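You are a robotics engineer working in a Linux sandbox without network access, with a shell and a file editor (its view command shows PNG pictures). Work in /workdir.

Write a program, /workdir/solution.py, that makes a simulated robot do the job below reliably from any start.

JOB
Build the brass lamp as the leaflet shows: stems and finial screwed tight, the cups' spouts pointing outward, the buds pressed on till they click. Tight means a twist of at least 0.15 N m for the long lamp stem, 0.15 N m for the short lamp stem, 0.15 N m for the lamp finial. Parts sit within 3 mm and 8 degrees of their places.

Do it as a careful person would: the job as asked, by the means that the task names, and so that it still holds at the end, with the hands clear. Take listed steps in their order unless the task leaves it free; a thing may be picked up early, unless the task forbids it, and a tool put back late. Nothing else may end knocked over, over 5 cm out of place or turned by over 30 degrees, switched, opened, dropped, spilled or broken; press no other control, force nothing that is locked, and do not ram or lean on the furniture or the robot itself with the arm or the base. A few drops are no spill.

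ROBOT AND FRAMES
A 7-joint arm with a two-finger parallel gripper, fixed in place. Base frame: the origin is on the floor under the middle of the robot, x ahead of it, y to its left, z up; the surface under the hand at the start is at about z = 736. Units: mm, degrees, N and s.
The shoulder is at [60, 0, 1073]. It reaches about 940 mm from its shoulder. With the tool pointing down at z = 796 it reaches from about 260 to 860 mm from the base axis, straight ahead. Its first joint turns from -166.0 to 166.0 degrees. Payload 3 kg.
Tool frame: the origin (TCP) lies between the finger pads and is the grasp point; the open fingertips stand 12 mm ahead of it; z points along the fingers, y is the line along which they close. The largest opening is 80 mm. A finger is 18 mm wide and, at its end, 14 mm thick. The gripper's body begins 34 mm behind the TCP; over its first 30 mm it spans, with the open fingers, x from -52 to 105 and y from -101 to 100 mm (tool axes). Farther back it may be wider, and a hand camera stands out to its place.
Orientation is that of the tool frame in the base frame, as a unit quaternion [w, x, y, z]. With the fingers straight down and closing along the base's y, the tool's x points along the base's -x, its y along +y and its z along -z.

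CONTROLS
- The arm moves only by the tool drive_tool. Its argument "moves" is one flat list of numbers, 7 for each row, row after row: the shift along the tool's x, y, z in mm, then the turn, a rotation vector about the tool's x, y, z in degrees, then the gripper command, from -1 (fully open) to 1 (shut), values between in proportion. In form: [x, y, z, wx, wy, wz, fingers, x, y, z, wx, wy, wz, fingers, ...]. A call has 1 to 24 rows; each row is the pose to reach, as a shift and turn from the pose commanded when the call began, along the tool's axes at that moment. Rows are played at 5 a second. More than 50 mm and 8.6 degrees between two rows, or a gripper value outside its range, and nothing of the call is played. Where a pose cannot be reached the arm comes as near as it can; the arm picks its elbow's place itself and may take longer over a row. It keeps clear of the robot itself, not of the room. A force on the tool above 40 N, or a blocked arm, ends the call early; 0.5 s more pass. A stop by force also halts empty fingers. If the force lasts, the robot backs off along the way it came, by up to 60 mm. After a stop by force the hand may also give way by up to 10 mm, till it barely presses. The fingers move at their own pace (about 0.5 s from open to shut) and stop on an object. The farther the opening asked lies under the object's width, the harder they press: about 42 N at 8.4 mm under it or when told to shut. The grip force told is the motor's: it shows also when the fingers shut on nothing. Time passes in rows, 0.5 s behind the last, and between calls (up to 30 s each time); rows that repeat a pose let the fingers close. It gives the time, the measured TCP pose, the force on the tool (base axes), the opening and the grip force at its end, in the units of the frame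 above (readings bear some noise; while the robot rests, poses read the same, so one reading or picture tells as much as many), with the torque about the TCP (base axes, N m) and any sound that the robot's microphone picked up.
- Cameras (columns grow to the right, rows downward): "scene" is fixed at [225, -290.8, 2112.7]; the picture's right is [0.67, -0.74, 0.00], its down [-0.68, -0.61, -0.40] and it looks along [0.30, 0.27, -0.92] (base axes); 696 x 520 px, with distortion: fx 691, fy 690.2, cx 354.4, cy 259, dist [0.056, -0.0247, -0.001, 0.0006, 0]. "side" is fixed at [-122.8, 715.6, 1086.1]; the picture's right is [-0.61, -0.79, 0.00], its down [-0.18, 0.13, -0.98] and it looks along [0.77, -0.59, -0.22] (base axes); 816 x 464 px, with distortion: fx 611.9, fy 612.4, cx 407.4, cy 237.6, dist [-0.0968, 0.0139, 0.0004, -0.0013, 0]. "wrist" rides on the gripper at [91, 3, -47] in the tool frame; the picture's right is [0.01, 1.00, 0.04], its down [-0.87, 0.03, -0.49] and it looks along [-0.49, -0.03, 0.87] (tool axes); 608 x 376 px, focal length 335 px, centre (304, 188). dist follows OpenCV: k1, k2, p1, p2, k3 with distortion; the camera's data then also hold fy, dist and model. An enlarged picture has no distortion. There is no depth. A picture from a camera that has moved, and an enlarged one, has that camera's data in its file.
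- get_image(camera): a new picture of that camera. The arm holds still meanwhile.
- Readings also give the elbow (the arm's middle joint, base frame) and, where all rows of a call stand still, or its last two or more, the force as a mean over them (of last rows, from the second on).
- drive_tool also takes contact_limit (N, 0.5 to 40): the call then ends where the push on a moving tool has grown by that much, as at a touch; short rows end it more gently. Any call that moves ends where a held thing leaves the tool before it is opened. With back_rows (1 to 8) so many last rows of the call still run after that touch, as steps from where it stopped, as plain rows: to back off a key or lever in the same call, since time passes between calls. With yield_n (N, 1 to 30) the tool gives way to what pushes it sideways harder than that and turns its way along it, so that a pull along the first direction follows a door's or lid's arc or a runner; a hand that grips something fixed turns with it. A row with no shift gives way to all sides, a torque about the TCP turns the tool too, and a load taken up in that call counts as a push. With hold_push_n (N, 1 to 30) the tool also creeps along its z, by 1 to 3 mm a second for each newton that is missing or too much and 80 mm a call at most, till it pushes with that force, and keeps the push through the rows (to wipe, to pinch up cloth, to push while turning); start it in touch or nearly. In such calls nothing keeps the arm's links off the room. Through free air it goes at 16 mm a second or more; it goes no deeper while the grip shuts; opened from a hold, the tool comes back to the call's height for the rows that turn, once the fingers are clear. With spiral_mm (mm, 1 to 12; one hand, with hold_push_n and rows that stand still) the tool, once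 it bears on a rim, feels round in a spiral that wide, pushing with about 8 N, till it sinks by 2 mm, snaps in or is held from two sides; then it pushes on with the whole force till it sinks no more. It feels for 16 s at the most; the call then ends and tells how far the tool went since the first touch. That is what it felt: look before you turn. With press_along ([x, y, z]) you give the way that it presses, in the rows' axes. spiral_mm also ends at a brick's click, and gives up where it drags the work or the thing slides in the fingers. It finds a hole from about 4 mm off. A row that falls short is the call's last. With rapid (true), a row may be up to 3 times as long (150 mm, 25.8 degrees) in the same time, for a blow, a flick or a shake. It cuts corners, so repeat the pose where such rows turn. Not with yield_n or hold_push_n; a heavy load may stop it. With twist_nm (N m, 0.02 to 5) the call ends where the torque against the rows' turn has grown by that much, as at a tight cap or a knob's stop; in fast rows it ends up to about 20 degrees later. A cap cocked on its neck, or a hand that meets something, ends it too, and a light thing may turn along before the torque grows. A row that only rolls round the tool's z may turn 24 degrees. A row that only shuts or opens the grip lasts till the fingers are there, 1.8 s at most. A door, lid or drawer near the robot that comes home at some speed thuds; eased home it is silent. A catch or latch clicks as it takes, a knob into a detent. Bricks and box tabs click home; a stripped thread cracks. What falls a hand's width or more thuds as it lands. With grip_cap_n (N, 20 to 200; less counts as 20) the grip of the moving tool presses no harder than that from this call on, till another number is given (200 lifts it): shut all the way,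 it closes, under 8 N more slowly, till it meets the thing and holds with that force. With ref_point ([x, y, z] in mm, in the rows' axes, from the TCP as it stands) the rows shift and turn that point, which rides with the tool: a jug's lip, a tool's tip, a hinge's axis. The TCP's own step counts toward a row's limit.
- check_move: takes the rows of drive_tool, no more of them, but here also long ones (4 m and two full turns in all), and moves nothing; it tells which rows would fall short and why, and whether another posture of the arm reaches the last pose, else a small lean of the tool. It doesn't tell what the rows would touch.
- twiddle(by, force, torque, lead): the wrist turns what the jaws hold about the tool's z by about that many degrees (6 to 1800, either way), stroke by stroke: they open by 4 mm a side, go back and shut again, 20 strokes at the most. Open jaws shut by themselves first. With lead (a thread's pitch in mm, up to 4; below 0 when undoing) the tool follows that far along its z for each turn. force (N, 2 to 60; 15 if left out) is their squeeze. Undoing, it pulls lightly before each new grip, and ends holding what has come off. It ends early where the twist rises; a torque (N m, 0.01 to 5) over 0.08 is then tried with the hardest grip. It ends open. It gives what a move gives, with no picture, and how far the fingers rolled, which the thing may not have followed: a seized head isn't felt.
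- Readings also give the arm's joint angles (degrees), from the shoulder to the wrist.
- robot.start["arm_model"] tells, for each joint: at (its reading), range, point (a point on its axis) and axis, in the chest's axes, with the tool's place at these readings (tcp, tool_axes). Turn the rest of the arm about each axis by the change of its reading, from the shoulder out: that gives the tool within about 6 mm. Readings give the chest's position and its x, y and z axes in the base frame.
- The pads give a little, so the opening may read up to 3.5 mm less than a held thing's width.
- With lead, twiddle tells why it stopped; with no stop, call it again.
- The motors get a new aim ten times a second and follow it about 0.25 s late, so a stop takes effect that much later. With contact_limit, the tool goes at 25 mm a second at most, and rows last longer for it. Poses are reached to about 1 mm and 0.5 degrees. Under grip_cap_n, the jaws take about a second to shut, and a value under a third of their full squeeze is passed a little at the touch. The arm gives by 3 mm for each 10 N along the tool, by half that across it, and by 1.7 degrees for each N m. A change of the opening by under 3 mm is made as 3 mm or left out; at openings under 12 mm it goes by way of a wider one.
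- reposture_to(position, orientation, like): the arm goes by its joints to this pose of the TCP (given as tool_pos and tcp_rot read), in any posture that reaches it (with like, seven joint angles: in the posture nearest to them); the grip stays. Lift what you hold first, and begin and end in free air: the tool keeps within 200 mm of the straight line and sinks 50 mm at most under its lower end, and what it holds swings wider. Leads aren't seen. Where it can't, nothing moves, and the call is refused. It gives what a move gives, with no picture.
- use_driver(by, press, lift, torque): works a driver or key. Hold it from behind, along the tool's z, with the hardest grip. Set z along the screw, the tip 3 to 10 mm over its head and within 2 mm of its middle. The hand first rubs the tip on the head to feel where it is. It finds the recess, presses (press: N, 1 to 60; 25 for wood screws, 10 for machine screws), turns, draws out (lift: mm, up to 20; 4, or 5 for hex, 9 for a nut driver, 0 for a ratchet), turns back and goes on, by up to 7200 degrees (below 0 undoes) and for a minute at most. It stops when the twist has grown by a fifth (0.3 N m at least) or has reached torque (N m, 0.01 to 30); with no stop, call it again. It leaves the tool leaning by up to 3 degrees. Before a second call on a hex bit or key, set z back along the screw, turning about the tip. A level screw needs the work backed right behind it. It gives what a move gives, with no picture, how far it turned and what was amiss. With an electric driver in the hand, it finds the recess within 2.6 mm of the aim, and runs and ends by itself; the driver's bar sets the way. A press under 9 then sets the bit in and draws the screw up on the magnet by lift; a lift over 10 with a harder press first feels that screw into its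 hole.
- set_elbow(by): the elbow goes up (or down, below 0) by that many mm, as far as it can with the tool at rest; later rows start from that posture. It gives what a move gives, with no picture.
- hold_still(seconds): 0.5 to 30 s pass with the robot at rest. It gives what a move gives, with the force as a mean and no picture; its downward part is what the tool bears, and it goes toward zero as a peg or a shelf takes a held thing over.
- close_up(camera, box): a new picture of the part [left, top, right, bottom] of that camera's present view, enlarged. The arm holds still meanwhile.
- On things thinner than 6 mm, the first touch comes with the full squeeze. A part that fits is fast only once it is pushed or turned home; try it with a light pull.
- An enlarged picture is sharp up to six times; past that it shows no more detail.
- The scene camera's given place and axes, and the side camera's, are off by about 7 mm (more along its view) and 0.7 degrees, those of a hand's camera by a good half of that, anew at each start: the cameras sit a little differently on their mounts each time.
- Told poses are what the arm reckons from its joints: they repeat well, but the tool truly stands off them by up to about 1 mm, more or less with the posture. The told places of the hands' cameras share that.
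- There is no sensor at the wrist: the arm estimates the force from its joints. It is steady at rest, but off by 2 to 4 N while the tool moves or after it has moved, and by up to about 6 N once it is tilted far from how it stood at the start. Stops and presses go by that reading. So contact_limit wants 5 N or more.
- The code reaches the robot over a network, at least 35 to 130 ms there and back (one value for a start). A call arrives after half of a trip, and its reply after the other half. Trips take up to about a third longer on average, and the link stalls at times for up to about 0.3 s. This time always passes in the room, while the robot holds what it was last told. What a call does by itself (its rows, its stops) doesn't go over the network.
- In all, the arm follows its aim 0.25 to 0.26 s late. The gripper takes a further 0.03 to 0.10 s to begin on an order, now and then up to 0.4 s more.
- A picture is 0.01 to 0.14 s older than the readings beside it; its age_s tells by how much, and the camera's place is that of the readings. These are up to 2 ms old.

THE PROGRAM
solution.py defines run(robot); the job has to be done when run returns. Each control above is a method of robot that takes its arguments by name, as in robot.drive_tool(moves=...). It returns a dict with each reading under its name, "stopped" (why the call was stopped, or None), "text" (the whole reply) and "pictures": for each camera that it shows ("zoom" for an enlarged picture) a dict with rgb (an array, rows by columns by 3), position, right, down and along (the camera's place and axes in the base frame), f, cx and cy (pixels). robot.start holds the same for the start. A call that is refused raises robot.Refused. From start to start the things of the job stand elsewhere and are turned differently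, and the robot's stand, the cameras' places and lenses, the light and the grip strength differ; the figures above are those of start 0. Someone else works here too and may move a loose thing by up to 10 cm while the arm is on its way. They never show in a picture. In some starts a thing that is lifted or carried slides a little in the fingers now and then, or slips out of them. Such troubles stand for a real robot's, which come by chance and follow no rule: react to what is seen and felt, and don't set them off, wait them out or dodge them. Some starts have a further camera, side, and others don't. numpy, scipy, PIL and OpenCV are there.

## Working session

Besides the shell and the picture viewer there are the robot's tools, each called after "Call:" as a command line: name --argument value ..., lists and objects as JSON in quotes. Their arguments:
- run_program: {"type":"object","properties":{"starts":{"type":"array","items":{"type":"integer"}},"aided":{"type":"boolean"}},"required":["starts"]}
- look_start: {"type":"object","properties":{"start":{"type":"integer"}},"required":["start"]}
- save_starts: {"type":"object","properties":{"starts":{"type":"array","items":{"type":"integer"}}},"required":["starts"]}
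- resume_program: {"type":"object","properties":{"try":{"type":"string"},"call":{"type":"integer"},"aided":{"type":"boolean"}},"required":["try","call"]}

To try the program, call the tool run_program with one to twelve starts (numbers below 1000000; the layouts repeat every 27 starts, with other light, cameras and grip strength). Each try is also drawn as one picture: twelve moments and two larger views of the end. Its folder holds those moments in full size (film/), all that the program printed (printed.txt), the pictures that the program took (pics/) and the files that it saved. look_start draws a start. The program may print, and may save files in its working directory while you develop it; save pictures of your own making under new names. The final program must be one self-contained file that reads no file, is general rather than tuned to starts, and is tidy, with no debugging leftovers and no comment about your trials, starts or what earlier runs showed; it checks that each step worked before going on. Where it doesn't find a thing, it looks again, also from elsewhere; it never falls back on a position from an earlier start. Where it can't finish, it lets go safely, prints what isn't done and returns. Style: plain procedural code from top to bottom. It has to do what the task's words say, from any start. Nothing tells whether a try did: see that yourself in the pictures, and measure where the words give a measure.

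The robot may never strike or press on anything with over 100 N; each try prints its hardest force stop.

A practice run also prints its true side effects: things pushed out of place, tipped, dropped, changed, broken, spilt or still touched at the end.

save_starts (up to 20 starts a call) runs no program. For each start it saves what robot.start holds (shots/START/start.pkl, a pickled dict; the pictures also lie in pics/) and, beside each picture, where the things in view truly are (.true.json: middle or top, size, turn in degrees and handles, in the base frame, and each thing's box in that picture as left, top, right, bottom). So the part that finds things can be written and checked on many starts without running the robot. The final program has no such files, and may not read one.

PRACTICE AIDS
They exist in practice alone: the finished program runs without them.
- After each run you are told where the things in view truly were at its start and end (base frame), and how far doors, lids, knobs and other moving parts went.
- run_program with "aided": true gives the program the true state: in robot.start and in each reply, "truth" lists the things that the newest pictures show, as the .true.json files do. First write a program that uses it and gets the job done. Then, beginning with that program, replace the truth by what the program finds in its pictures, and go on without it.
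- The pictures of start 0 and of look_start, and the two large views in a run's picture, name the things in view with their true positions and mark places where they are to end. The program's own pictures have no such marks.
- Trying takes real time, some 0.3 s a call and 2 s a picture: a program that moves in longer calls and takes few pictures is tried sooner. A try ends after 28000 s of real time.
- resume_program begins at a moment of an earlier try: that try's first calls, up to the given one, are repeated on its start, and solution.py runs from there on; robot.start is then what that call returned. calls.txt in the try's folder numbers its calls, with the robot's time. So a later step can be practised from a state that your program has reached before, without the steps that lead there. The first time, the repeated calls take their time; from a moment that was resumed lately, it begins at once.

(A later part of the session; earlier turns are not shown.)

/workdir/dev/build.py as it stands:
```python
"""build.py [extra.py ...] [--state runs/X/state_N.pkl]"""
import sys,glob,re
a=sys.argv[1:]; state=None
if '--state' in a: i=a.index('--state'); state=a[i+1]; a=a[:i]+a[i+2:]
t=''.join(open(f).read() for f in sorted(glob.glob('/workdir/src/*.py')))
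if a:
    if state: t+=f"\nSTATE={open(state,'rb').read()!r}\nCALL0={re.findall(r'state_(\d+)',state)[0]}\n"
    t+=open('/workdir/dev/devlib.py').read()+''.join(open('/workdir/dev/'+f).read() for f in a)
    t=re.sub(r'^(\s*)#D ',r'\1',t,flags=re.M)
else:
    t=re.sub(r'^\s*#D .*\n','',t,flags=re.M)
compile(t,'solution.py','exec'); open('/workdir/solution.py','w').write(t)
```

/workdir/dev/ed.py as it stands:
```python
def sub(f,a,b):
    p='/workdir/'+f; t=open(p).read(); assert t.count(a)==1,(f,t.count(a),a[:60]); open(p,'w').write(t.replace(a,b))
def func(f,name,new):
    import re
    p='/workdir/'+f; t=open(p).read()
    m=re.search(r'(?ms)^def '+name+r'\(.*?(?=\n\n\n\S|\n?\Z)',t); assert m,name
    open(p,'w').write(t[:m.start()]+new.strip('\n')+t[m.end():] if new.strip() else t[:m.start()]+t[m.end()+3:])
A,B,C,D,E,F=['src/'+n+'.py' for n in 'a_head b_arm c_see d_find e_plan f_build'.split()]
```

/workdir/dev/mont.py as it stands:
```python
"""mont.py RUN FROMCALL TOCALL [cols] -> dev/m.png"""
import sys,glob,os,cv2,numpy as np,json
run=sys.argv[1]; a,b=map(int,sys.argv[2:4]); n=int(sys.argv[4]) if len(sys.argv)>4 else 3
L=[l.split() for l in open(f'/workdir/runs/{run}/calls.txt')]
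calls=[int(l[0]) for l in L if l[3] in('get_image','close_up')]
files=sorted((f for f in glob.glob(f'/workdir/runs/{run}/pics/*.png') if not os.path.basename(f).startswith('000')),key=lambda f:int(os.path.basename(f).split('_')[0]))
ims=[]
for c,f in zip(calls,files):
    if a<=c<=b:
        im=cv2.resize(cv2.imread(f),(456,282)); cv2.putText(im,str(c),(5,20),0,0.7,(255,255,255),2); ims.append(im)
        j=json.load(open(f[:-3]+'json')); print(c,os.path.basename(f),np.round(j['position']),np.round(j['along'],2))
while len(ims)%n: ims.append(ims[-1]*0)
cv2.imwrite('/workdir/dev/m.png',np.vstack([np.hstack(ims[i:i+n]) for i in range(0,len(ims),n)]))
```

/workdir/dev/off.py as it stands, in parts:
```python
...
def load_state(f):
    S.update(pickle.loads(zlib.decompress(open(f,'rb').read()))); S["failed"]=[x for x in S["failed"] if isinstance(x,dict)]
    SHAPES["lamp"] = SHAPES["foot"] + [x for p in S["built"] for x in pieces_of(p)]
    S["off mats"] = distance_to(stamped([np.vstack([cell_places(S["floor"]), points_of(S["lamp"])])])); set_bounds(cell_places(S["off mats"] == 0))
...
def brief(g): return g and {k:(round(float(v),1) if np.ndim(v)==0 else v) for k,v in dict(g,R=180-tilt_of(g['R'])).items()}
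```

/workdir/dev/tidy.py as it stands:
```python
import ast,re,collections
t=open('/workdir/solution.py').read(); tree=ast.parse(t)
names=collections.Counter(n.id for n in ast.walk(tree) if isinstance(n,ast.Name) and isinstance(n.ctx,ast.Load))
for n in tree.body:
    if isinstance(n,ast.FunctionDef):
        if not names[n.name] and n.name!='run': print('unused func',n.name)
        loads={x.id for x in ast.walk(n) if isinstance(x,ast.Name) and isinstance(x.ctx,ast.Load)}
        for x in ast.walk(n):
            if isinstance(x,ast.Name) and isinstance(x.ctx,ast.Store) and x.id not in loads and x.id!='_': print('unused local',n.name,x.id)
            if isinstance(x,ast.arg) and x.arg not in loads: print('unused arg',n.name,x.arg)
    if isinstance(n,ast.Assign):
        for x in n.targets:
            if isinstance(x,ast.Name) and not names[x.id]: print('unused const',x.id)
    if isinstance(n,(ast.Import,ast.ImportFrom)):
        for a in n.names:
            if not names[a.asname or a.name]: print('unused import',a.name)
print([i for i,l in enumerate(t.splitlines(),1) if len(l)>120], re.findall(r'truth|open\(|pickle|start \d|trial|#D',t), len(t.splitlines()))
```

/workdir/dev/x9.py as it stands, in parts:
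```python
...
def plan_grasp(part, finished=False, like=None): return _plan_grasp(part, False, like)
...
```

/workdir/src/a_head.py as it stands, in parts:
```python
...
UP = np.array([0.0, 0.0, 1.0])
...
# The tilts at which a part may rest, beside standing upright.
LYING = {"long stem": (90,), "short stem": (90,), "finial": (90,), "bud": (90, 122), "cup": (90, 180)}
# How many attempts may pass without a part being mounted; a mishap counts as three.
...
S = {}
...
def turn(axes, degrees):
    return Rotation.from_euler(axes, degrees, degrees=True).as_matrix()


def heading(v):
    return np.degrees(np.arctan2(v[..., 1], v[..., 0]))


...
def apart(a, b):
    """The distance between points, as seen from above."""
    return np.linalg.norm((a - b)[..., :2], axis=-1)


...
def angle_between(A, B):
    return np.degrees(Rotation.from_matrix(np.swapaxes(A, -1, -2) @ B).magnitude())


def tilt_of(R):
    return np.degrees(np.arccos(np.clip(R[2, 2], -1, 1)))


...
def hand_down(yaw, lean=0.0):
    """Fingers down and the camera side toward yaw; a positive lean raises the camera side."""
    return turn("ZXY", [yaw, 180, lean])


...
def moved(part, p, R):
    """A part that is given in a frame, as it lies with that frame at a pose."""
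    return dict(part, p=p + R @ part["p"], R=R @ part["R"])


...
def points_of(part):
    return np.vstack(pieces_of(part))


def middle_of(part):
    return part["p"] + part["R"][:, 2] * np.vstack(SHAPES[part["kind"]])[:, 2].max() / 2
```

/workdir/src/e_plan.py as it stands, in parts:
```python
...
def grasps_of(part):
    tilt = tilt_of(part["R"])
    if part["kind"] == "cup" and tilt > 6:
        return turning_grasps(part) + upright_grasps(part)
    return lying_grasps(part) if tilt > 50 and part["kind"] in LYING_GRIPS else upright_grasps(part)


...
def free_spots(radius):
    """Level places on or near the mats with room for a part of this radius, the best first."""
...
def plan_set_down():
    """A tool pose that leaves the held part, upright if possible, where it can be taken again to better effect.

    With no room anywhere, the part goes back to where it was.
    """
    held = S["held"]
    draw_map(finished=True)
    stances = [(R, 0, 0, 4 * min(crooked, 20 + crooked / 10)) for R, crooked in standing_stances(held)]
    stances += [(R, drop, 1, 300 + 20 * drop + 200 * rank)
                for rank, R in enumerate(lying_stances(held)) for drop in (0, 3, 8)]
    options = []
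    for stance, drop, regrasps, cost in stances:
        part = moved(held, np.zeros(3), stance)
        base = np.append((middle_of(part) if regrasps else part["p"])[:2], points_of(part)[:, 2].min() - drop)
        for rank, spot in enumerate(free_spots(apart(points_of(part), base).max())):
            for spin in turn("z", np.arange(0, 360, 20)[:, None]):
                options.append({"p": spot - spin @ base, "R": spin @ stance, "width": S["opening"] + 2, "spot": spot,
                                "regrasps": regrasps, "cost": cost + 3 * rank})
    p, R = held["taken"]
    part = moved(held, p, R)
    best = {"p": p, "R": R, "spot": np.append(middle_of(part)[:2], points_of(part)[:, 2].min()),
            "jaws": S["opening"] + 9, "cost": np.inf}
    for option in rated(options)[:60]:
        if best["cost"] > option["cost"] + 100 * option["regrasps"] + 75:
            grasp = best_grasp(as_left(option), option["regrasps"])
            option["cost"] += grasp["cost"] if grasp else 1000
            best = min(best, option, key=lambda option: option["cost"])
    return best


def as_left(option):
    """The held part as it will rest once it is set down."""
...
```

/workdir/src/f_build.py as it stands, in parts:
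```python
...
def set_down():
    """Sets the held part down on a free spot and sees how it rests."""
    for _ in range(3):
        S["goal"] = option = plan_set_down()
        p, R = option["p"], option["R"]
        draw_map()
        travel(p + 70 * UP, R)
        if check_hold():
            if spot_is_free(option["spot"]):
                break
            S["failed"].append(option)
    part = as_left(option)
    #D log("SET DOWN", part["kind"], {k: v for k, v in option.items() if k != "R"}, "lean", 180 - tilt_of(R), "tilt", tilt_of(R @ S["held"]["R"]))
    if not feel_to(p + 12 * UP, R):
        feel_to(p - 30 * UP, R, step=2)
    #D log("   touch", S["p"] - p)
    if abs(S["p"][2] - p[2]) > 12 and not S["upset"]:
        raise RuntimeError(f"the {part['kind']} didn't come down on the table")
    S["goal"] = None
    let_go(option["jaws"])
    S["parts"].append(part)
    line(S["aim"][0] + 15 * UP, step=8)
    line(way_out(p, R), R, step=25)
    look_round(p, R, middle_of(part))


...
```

View /workdir/dev/m.png

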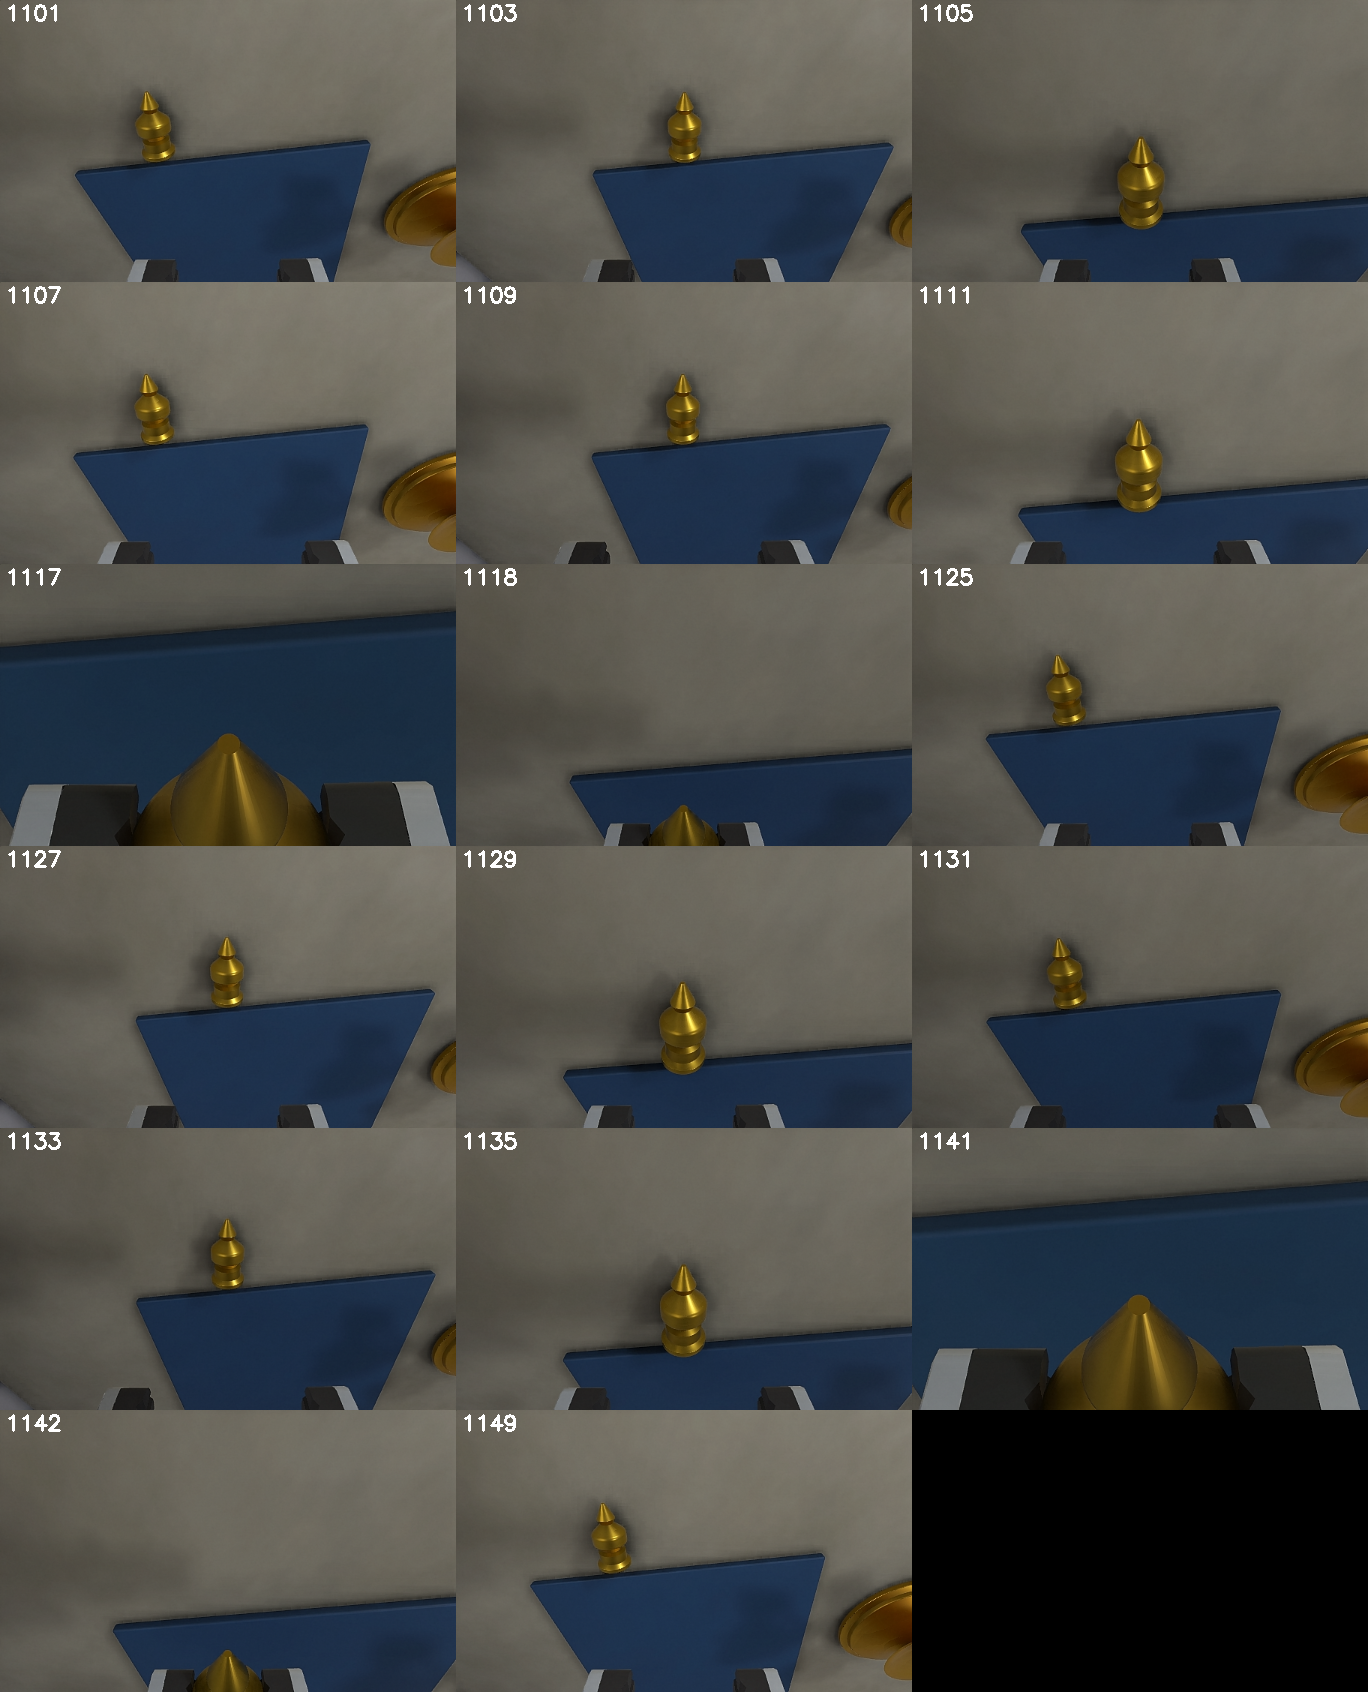

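```bash
cd /workdir && cat dev/off.py; cat dev/t23.py; ls runs/028_start160/state_* | sort -t_ -k3 -n | tail -4; grep CHECKPOINT runs/028_start160/log.txt | tail -4; python3 dev/mont.py 035_start187 1030 1052 >/dev/null; cp dev/m.png dev/m1.png;  python3 dev/mont.py 035_start187 1645 1690 | head -20
```

```text
"""offline helpers: from off import *"""
import glob,json,pickle,sys,time
import re
log=lambda *a:None
for f in sorted(glob.glob('/workdir/src/*.py')): exec(compile(re.sub(r'(?m)^( *)#D ',r'\1',open(f).read()),f,'exec'))
from mont import mont
np.set_printoptions(precision=2,suppress=True,linewidth=200,legacy="1.25")
import zlib
def load_state(f):
    S.update(pickle.loads(zlib.decompress(open(f,'rb').read()))); S["failed"]=[x for x in S["failed"] if isinstance(x,dict)]
    SHAPES["lamp"] = SHAPES["foot"] + [x for p in S["built"] for x in pieces_of(p)]
    S["off mats"] = distance_to(stamped([np.vstack([cell_places(S["floor"]), points_of(S["lamp"])])])); set_bounds(cell_places(S["off mats"] == 0))
import os,functools
@functools.cache
def pic_index(run):
    calls=[int(l.split()[0]) for l in open(f'/workdir/runs/{run}/calls.txt') if 'get_image' in l or 'close_up' in l]
    files=sorted((f for f in glob.glob(f'/workdir/runs/{run}/pics/*.png') if not os.path.basename(f).startswith('000')),key=lambda f:int(os.path.basename(f).split('_')[0]))
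    op={}; o=80; own=[]
    for l in open(f'/workdir/runs/{run}/log.txt'):
        if l.startswith('  #'):
            m=re.search(r' op=([\d.]+)',l); o=float(m[1]) if m else o; op[int(l.split()[0][1:])]=o
    calls=[c for c in calls if c in op]
    return {c:(f,op[c]) for c,f in zip(calls,files)}
def load_view(run,n):
    f,opening=pic_index(run)[n]; j=json.load(open(f[:-3]+'json'))
    j['rgb']=cv2.imread(f)[...,::-1]
    A=Rotation.from_matrix(np.column_stack([j['right'],j['down'],j['along']])).as_matrix()
    S['R']=A@S['mount'][1].T; S['p']=np.array(j['position'])-S['R']@S['mount'][0]; S['opening']=opening
    return dict(make_view(j),n=n)
def load_views(run,a,b): return [load_view(run,n) for n in pic_index(run) if a<=n<=b]
def states(run): return sorted(int(re.findall(r'state_(\d+)',f)[0]) for f in glob.glob(f'/workdir/runs/{run}/state_*.pkl'))
def state_before(run,n):
    k=max([s for s in states(run) if s<=n] or states(run)[:1]); load_state(f'/workdir/runs/{run}/state_{k}.pkl'); return k
def draw(v,items,k=2,crop=None,level=True):
    im=cv2.resize(v['rgb'][...,::-1].copy(),None,fx=k,fy=k,interpolation=cv2.INTER_CUBIC)
    if level:
        m=(cv2.resize(v['level'],None,fx=k,fy=k)>0).astype(np.uint8); cv2.drawContours(im,cv2.findContours(m,1,1)[0],-1,(255,255,0),1)
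    for pieces,p,R in items:
        for u in outline(v,SHAPES[pieces] if isinstance(pieces,str) else pieces,p,R)[1]:
            cv2.circle(im,tuple(np.round((u+0.5)*k-0.5).astype(int)),1,(0,0,255),-1)
    return im if crop is None else im[crop[1]*k:crop[3]*k,crop[0]*k:crop[2]*k]
NAMES = {"lamp foot": "foot", "round drip dish": "dish", "five-armed lamp branch": "branch", "five-lipped oil bowl": "bowl", "spouted oil cup": "cup", "long lamp stem": "long stem", "short lamp stem": "short stem", "lamp finial": "finial", "lamp bud": "bud"}
def revive(v):
    S['p'],S['R']=v['tool']; A=v['told'][1]
    return make_view(dict(rgb=v['rgb'],position=v['told'][0],right=A[:,0],down=A[:,1],along=A[:,2],f=v['f'],cx=v['centre'][0]+.5,cy=v['centre'][1]+.5))
def load_survey(n):
    w,c,near,T,st=pickle.load(open(f'/workdir/runs/013_start{n}/survey.pkl','rb')); S.clear(); S.update(st)
    return [revive(v) for v in w],[revive(v) for v in c],[revive(v) for v in near],(T['things'] if isinstance(T,dict) else T)
def map_image(centre,half=330,k=1.4,marks=()):
    low,crown=S['map'][0]; h=np.maximum(low,crown)
    im=cv2.applyColorMap(np.clip(np.sqrt(h)*16,0,255).astype(np.uint8),cv2.COLORMAP_TURBO)
    c=cells(np.asarray(centre,float)).astype(int); r=int(half/CELL)
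    im=cv2.copyMakeBorder(im,400,400,400,400,0); im=cv2.resize(im[c[1]-r+400:c[1]+r+400,c[0]-r+400:c[0]+r+400],None,fx=k,fy=k,interpolation=cv2.INTER_NEAREST)
    for pts,col in marks:
        for u in np.reshape((cells(pts)-c+r)*k,(-1,2)): cv2.circle(im,tuple(u.astype(int)),1,col,-1)
    return im[::-1]
def why(part):
    draw_map(part)
    G=grasps_of(part)
    P=np.array([g['p'] for g in G]);R=np.array([g['R'] for g in G])
    f=np.array([headroom(placed(skin(finger_blocks(g['width']+7,g['width']),4),g['p'],g['R']),1.5,True) for g in G])>0.8
    b=headroom(placed(HAND,P,R),7.5,True)>4.5; s=strays(placed(HAND,P,R))<0; ik=inverse(P,R)[1]; a=arm_fits(P,R)[1]; a2=arm_fits(way_out(P,R),R)[1]
    print(part['kind'],part['p'],round(tilt_of(part['R'])),'n',len(G),'fing',f.sum(),'body',b.sum(),'bounds',s.sum(),'ik',ik.sum(),'arm',a.sum(),'out',a2.sum(),'all',(f&b&s&a&a2).sum(),'fb',(f&b).sum(),'fb ik',(f&b&ik).sum())
def brief(g): return g and {k:(round(float(v),1) if np.ndim(v)==0 else v) for k,v in dict(g,R=180-tilt_of(g['R'])).items()}
"""graspability after the lamp's move"""
from off import *
rng=np.random.default_rng(int(sys.argv[1]))
for run in sys.argv[2:]:
    for k in states(run):
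        load_state(f'/workdir/runs/{run}/state_{k}.pkl')
        if len(S['built'])>=9: break
    S['failed']=[]; lamp=S['lamp']; L=lamp['p']; others=S['parts']; row=''
    for az in range(0,360,40):
        kind,tilt,d=[('bud',90,80),('bud',90,105),('cup',0,100),('finial',90,110)][rng.integers(4)]
        part={'kind':kind,'p':np.zeros(3),'R':turn('ZYZ',[rng.uniform(0,360),tilt,180])}
        c=L+d*toward(bearing(L)+180+az+rng.uniform(-15,15))
        part['p']=c-middle_of(part); part['p'][2]+=S['table']+at_cells(S['floor'],points_of(part)).max()-points_of(part)[:,2].min()
        S['parts']=others+[part]; S['lamp']=lamp
        spot,lift=plan_lamp_move()
        S['lamp']=dict(lamp,p=spot,R=turn('z',bearing(spot)-bearing(L))@lamp['R'])
        g=plan_grasp(part)
        draw_map()
        p,R=grip_pose(5.5*UP,np.eye(3),0,0)
        pins={tuple(m['p'].round()) for m in mountings(moved({'kind':'bud','p':np.zeros(3),'R':np.eye(3)},-R.T@p,R.T))}
        row+=f" [{apart(spot,L):.0f} r{reach_of(spot):.0f} ^{lift:.0f} d{apart(spot,middle_of(part)):.0f}{'' if len(pins)==5 else ' PINS'}{'' if g else ' NO'}]"
    print(run[-3:],f"r{reach_of(L):.0f}",row,flush=True)
runs/028_start160/state_1014.pkl
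runs/028_start160/state_1044.pkl
runs/028_start160/state_1076.pkl
runs/028_start160/state_1104.pkl
CHECKPOINT 1014 built 15 cpu 105
CHECKPOINT 1044 built 15 cpu 108
CHECKPOINT 1076 built 15 cpu 112
CHECKPOINT 1104 built 16 cpu 113
1645 1712_zoom.png [ 415. -238.  870.] [ 0.56  0.03 -0.83]
1646 1713_wrist.png [ 415. -238.  870.] [ 0.56  0.03 -0.83]
1653 1720_wrist.png [ 407. -179.  924.] [ 0.56  0.04 -0.83]
1655 1722_wrist.png [ 411. -239.  924.] [ 0.56  0.04 -0.83]
1657 1724_wrist.png [ 412. -239.  859.] [ 0.56  0.04 -0.83]
1659 1726_wrist.png [ 407. -179.  924.] [ 0.56  0.03 -0.83]
1661 1728_wrist.png [ 411. -238.  925.] [ 0.56  0.03 -0.83]
1663 1730_wrist.png [ 412. -238.  860.] [ 0.56  0.03 -0.83]
1665 1732_wrist.png [ 356. -204.  888.] [ 0.84  0.15 -0.53]
1667 1734_wrist.png [ 359. -263.  878.] [ 0.84  0.15 -0.53]
1669 1736_wrist.png [ 380. -253.  818.] [ 0.84  0.15 -0.53]
1677 1744_zoom.png [ 504. -282.  941.] [-0.37  0.   -0.93]
1678 1745_wrist.png [ 504. -282.  941.] [-0.37  0.   -0.93]
1687 1754_wrist.png [ 594. -224.  951.] [-0.37 -0.   -0.93]
1689 1756_wrist.png [ 594. -284.  950.] [-0.37 -0.   -0.93]
```

```bash
cd /workdir/dev && mv mont.py pics.py && cat > mont.py <<'E'
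import cv2,numpy as np
def mont(ims,n=3,out='/workdir/dev/m.png',size=None):
    ims=[cv2.resize(i,size or ims[0].shape[1::-1]) for i in ims]
    while len(ims)%n: ims.append(ims[-1]*0)
    cv2.imwrite(out,np.vstack([np.hstack(ims[i:i+n]) for i in range(0,len(ims),n)]))
E
cat > t24.py <<'E'
from off import *
import off
load_state('/workdir/runs/028_start160/state_1014.pkl'); print(S['table'],S['lamp']['p'],[ (p['kind'],p['p']) for p in S['parts']])
S['failed']=[]
for tilt,dz in ((90,0),(88,0),(88,-.5),(90,-1),(90,-2),(92,0)):
    part={'kind':'finial','p':np.array([528.,-238,S['table']+13.9+dz]),'R':turn('ZYZ',[181,tilt,180])}
    S['parts']=[part]; S['R']=hand_down(181); S['p']=part['p']+70*UP
    print(tilt,dz,brief(plan_grasp(part)))
g=[g for g in grasps_of(part) if g['regrasps']==2 and abs(tilt_of(g['R'])-180)<3 and g['R'][0,0]<0][0]
S['held']=dict(moved(part,-g['R'].T@g['p'],g['R'].T),taken=(g['p'],g['R'])); S['parts']=[]; S['opening']=26
bg=off.best_grasp
def spy(part,*a):
    r=bg(part,*a); print('   ',part['p'],round(heading(part['R'][:,2])),brief(r)); return r
off.best_grasp=spy
o=plan_set_down(); print(brief(o),heading(as_left(o)['R'][:,2]))
E
python3 t24.py
```

```text
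741.5 [563.08  91.35 741.32] [('finial', array([ 538.16, -264.81,  755.18]))]
90 0 {'p': array([ 502.86, -239.94,  763.89]), 'R': 25.9, 'width': 26.6, 'regrasps': 1.0, 'cost': 161.3, 'jaws': 38.6}
88 0 {'p': array([ 503.17, -239.93,  764.77]), 'R': 24.0, 'width': 26.6, 'regrasps': 1.0, 'cost': 160.7, 'jaws': 38.6}
88 -0.5 {'p': array([ 503.17, -239.93,  764.27]), 'R': 24.0, 'width': 26.6, 'regrasps': 1.0, 'cost': 160.7, 'jaws': 38.6}
90 -1 {'p': array([ 502.86, -239.94,  762.89]), 'R': 25.9, 'width': 26.6, 'regrasps': 1.0, 'cost': 161.4, 'jaws': 38.6}
90 -2 {'p': array([ 502.87, -240.37,  764.35]), 'R': 25.9, 'width': 26.6, 'regrasps': 1.0, 'cost': 173.1, 'jaws': 38.6}
92 0 {'p': array([ 501.52, -238.46,  757.48]), 'R': 2.0, 'width': 26.6, 'regrasps': 2.0, 'cost': 217.6, 'jaws': 38.6}
    [ 539.29 -257.25  755.4 ] -179 {'p': array([ 514.15, -259.19,  763.89]), 'R': 25.9, 'width': 26.6, 'regrasps': 1.0, 'cost': 159.8, 'jaws': 38.6}
{'p': array([ 512.78, -257.71,  757.94]), 'R': 2.0, 'width': 28.0, 'spot': array([ 511.59, -257.74,  741.5 ]), 'regrasps': 1.0, 'cost': 464.1, 'jaws': 40.0} -179.0
```

```bash
cd /workdir && python3 - <<'E'
import glob,collections
d=collections.Counter()
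for f in sorted(glob.glob('runs/02[789]*/calls.txt')+glob.glob('runs/03*/calls.txt')):
    L=[l.split() for l in open(f)]
    for i in range(1,len(L)-1):
        if L[i][3]=='twiddle' and L[i+1][3]!='twiddle': d[round(float(L[i][1])-float(L[i-1][1]))]+=1
print(sorted(d.items()))
E
grep -h "twiddle" runs/028_start173/log.txt | sed 's/ q=\[[^]]*\]//' | cut -c1-420; for r in 192 188; do grep -B1 twiddle runs/035_start$r/calls.txt | awk '{if($4=="twiddle") printf "%s:%.1f ", $1,$2-t; t=$2}'; echo; done
```

```text
[(1, 1), (5, 23), (6, 16), (11, 13), (12, 145), (13, 23), (14, 4)]
  #230 twiddle lead=1.25 by=1800 torque=0.25 -> t=385.8 p=[493.8,425.4,869.1] F=[0.3,-0.6,-0.1] mF=[0.32,-0.35,0.22] T=[0.03,0.11,-0.1] op=39.4 gf=0.1 fingers rolled=970.0 strokes=6
  #231 twiddle lead=1.25 by=1800 torque=0.25 -> stopped=the twist at the wrist rose to the torque asked for t=430.6 p=[493.4,424.6,868.0] F=[0.6,1.0,-1.5] mF=[0.53,0.85,-1.41] T=[0.03,0.23,-0.09] op=40.0 gf=0.1 fingers rolled=414.0 strokes=5
  #232 twiddle lead=1.25 by=20 force=60 torque=0.35 -> stopped=the twist at the wrist rose to the torque asked for t=442.2 p=[493.2,425.0,868.0] F=[1.5,2.3,0.3] mF=[1.45,2.38,0.31] T=[-0.03,0.29,0.06] op=38.8 gf=0.1 fingers rolled=1.0 strokes=2
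  #293 twiddle lead=1.25 by=1800 torque=0.25 -> t=599.7 p=[493.3,425.4,927.6] F=[0.6,0.3,0.8] mF=[0.37,0.33,0.84] T=[0.02,0.21,-0.09] op=36.3 gf=0.1 fingers rolled=980.0 strokes=6
  #294 twiddle lead=1.25 by=1800 torque=0.25 -> stopped=the twist at the wrist rose to the torque asked for t=645.0 p=[493.3,424.9,925.8] F=[-0.6,0.7,0.1] mF=[-0.64,0.67,0.07] T=[-0.08,-0.04,-0.07] op=36.9 gf=0.0 fingers rolled=414.0 strokes=5
  #295 twiddle lead=1.25 by=20 force=60 torque=0.35 -> stopped=the twist at the wrist rose to the torque asked for t=656.9 p=[493.4,425.1,925.9] F=[-0.8,0.7,-0.5] mF=[-0.83,0.64,-0.43] T=[-0.03,-0.03,-0.25] op=35.6 gf=0.1 fingers rolled=1.0 strokes=2
  #888 twiddle lead=1.25 by=1800 torque=0.25 -> t=1560.2 p=[493.2,425.2,975.7] F=[-1.0,2.2,-0.1] mF=[-0.98,1.98,-0.21] T=[-0.07,0.17,0.09] op=40.9 gf=0.1 fingers rolled=970.0 strokes=6
  #889 twiddle lead=1.25 by=1800 torque=0.25 -> t=1622.0 p=[493.3,424.4,972.5] F=[0.5,0.3,-0.1] mF=[0.42,0.42,0.27] T=[0.08,0.13,-0.03] op=40.9 gf=0.0 fingers rolled=900.0 strokes=6
  #890 twiddle lead=1.25 by=1800 torque=0.25 -> stopped=the twist at the wrist rose to the torque asked for t=1656.0 p=[493.4,424.9,971.6] F=[0.9,-0.9,0.2] mF=[0.87,-0.86,0.23] T=[0.24,0.28,-0.08] op=40.0 gf=0.0 fingers rolled=235.0 strokes=4
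  #891 twiddle lead=1.25 by=20 force=60 torque=0.35 -> stopped=the force on the tool passed its limit at 40 N (the readings are from after the stop); the commanded pose is now the measured one t=1656.8 p=[493.4,424.9,971.8] F=[0.9,-0.8,0.8] T=[0.23,0.29,-0.01] op=25.7 gf=37.8 stops so far=1,the hardest at 40 N fingers rolled=0.0 strokes=0
302:60.9 303:44.2 304:5.4 392:61.9 393:45.4 394:11.9 910:59.3 911:59.9 912:33.9 913:12.1 
231:60.7 232:45.7 233:13.0 323:58.9 324:53.1 325:11.4 933:60.5 934:61.6 935:35.3 936:11.9 
```

```bash
cd /workdir/dev && cat > e15.py <<'E'
from ed import *
sub(A,'LYING = {"long stem": (90,), "short stem": (90,), "finial": (90,), "bud": (90, 122), "cup": (90, 180)}',
      'LYING = {"long stem": (90,), "short stem": (92.6,), "finial": (91.2,), "bud": (90, 122), "cup": (90, 180)}')
sub(E,'''    With no room anywhere, the part goes back to where it was.
''','''    The hand avoids the turns in which it has left this part before. With no room anywhere, the part goes back.
''')
sub(E,'''    options = []
    for stance, drop, regrasps, cost in stances:
        part = moved(held, np.zeros(3), stance)
        base = np.append((middle_of(part) if regrasps else part["p"])[:2], points_of(part)[:, 2].min() - drop)
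        for rank, spot in enumerate(free_spots(apart(points_of(part), base).max())):
            for spin in turn("z", np.arange(0, 360, 20)[:, None]):
                options.append({"p": spot - spin @ base, "R": spin @ stance, "width": S["opening"] + 2, "spot": spot,
                                "regrasps": regrasps, "cost": cost + 3 * rank})
''','''    options = []
    for stance, drop, regrasps, cost in stances:
        part = moved(held, np.zeros(3), stance)
        base = np.append((middle_of(part) if regrasps else part["p"])[:2], points_of(part)[:, 2].min() - drop)
        spots = free_spots(apart(points_of(part), base).max())
        for spin in turn("z", np.arange(0, 360, 20)[:, None]):
            repeats = sum(angle_between(R, spin @ stance) < 50 for R in held.get("left", []))
            options += [{"p": spot - spin @ base, "R": spin @ stance, "width": S["opening"] + 2, "spot": spot,
                         "regrasps": regrasps, "cost": cost + 60 * repeats + 3 * rank}
                        for rank, spot in enumerate(spots)]
''')
sub(F,'    part = as_left(option)\n','    part = dict(as_left(option), left=S["held"].get("left", []) + [R])\n')
E
python3 e15.py && cat >> t24.py <<'E'
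S['held']['left']=[o['R']]
t=time.time(); o=plan_set_down(); print(brief(o),heading(as_left(o)['R'][:,2]),time.time()-t)
S['held']['left']+=[o['R']]
o=plan_set_down(); print(brief(o),heading(as_left(o)['R'][:,2]))
E
python3 t24.py | tail -n +8 | cut -c1-200; grep -h "^PICK \(finial\|short\|long\)" ../runs/03[24]*/log.txt ../runs/028*/log.txt | awk '{k=$2; for(i=1;i<=NF;i++) if($i=="tilt") t=$(i+1); if(t>50) c[k" "t]++} END{for(x in c) print x, c[x]}' | sort -k1,1 -k2n | tr '\n' ';'
```

```text
    [ 539.28 -257.25  755.46] -179 {'p': array([ 513.97, -259.19,  763.42]), 'R': 27.0, 'width': 26.6, 'regrasps': 1.0, 'cost': 160.1, 'jaws': 38.6}
{'p': array([ 512.78, -257.71,  757.94]), 'R': 2.0, 'width': 28.0, 'spot': array([ 511.59, -257.74,  741.5 ]), 'regrasps': 1.0, 'cost': 464.4, 'jaws': 40.0} -179.0
    [ 525.02 -233.51  755.46] -119 None
    [ 515.92 -230.38  755.46] -99 None
    [ 506.31 -230.55  755.46] -79 {'p': array([ 512.61, -255.14,  763.42]), 'R': 27.0, 'width': 26.6, 'regrasps': 1.0, 'cost': 146.6, 'jaws': 38.6}
{'p': array([ 511.36, -256.56,  757.94]), 'R': 2.0, 'width': 28.0, 'spot': array([ 511.59, -257.74,  741.5 ]), 'regrasps': 1.0, 'cost': 453.5, 'jaws': 40.0} -79.0 1.0229568481445312
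    [ 525.85 -281.47  755.46] 121 {'p': array([ 514.08, -258.98,  763.42]), 'R': 27.0, 'width': 26.6, 'regrasps': 1.0, 'cost': 179.1, 'jaws': 38.6}
    [ 516.87 -284.92  755.46] 101 {'p': array([ 511.49, -257.24,  763.78]), 'R': 44.2, 'width': 26.6, 'regrasps': 1.0, 'cost': 146.3, 'jaws': 38.6}
{'p': array([ 511.82, -258.91,  757.94]), 'R': 2.0, 'width': 28.0, 'spot': array([ 511.59, -257.74,  741.5 ]), 'regrasps': 1.0, 'cost': 455.3, 'jaws': 40.0} 100.99999999999999
finial 86 1;finial 87 1;finial 88 2;finial 89 14;finial 90 24;finial 91 20;finial 92 1;finial 93 1;finial 106 1;long 83 1;long 89 2;long 90 30;long 91 8;long 92 1;long 93 1;long 99 1;short 80 1;short 90 2;short 91 4;short 92 12;short 93 1;
```

```bash
cd /workdir && python3 dev/build.py && python3 dev/tidy.py && cp solution.py dev/final_v4.py
```

```text
[] [] 1976
```

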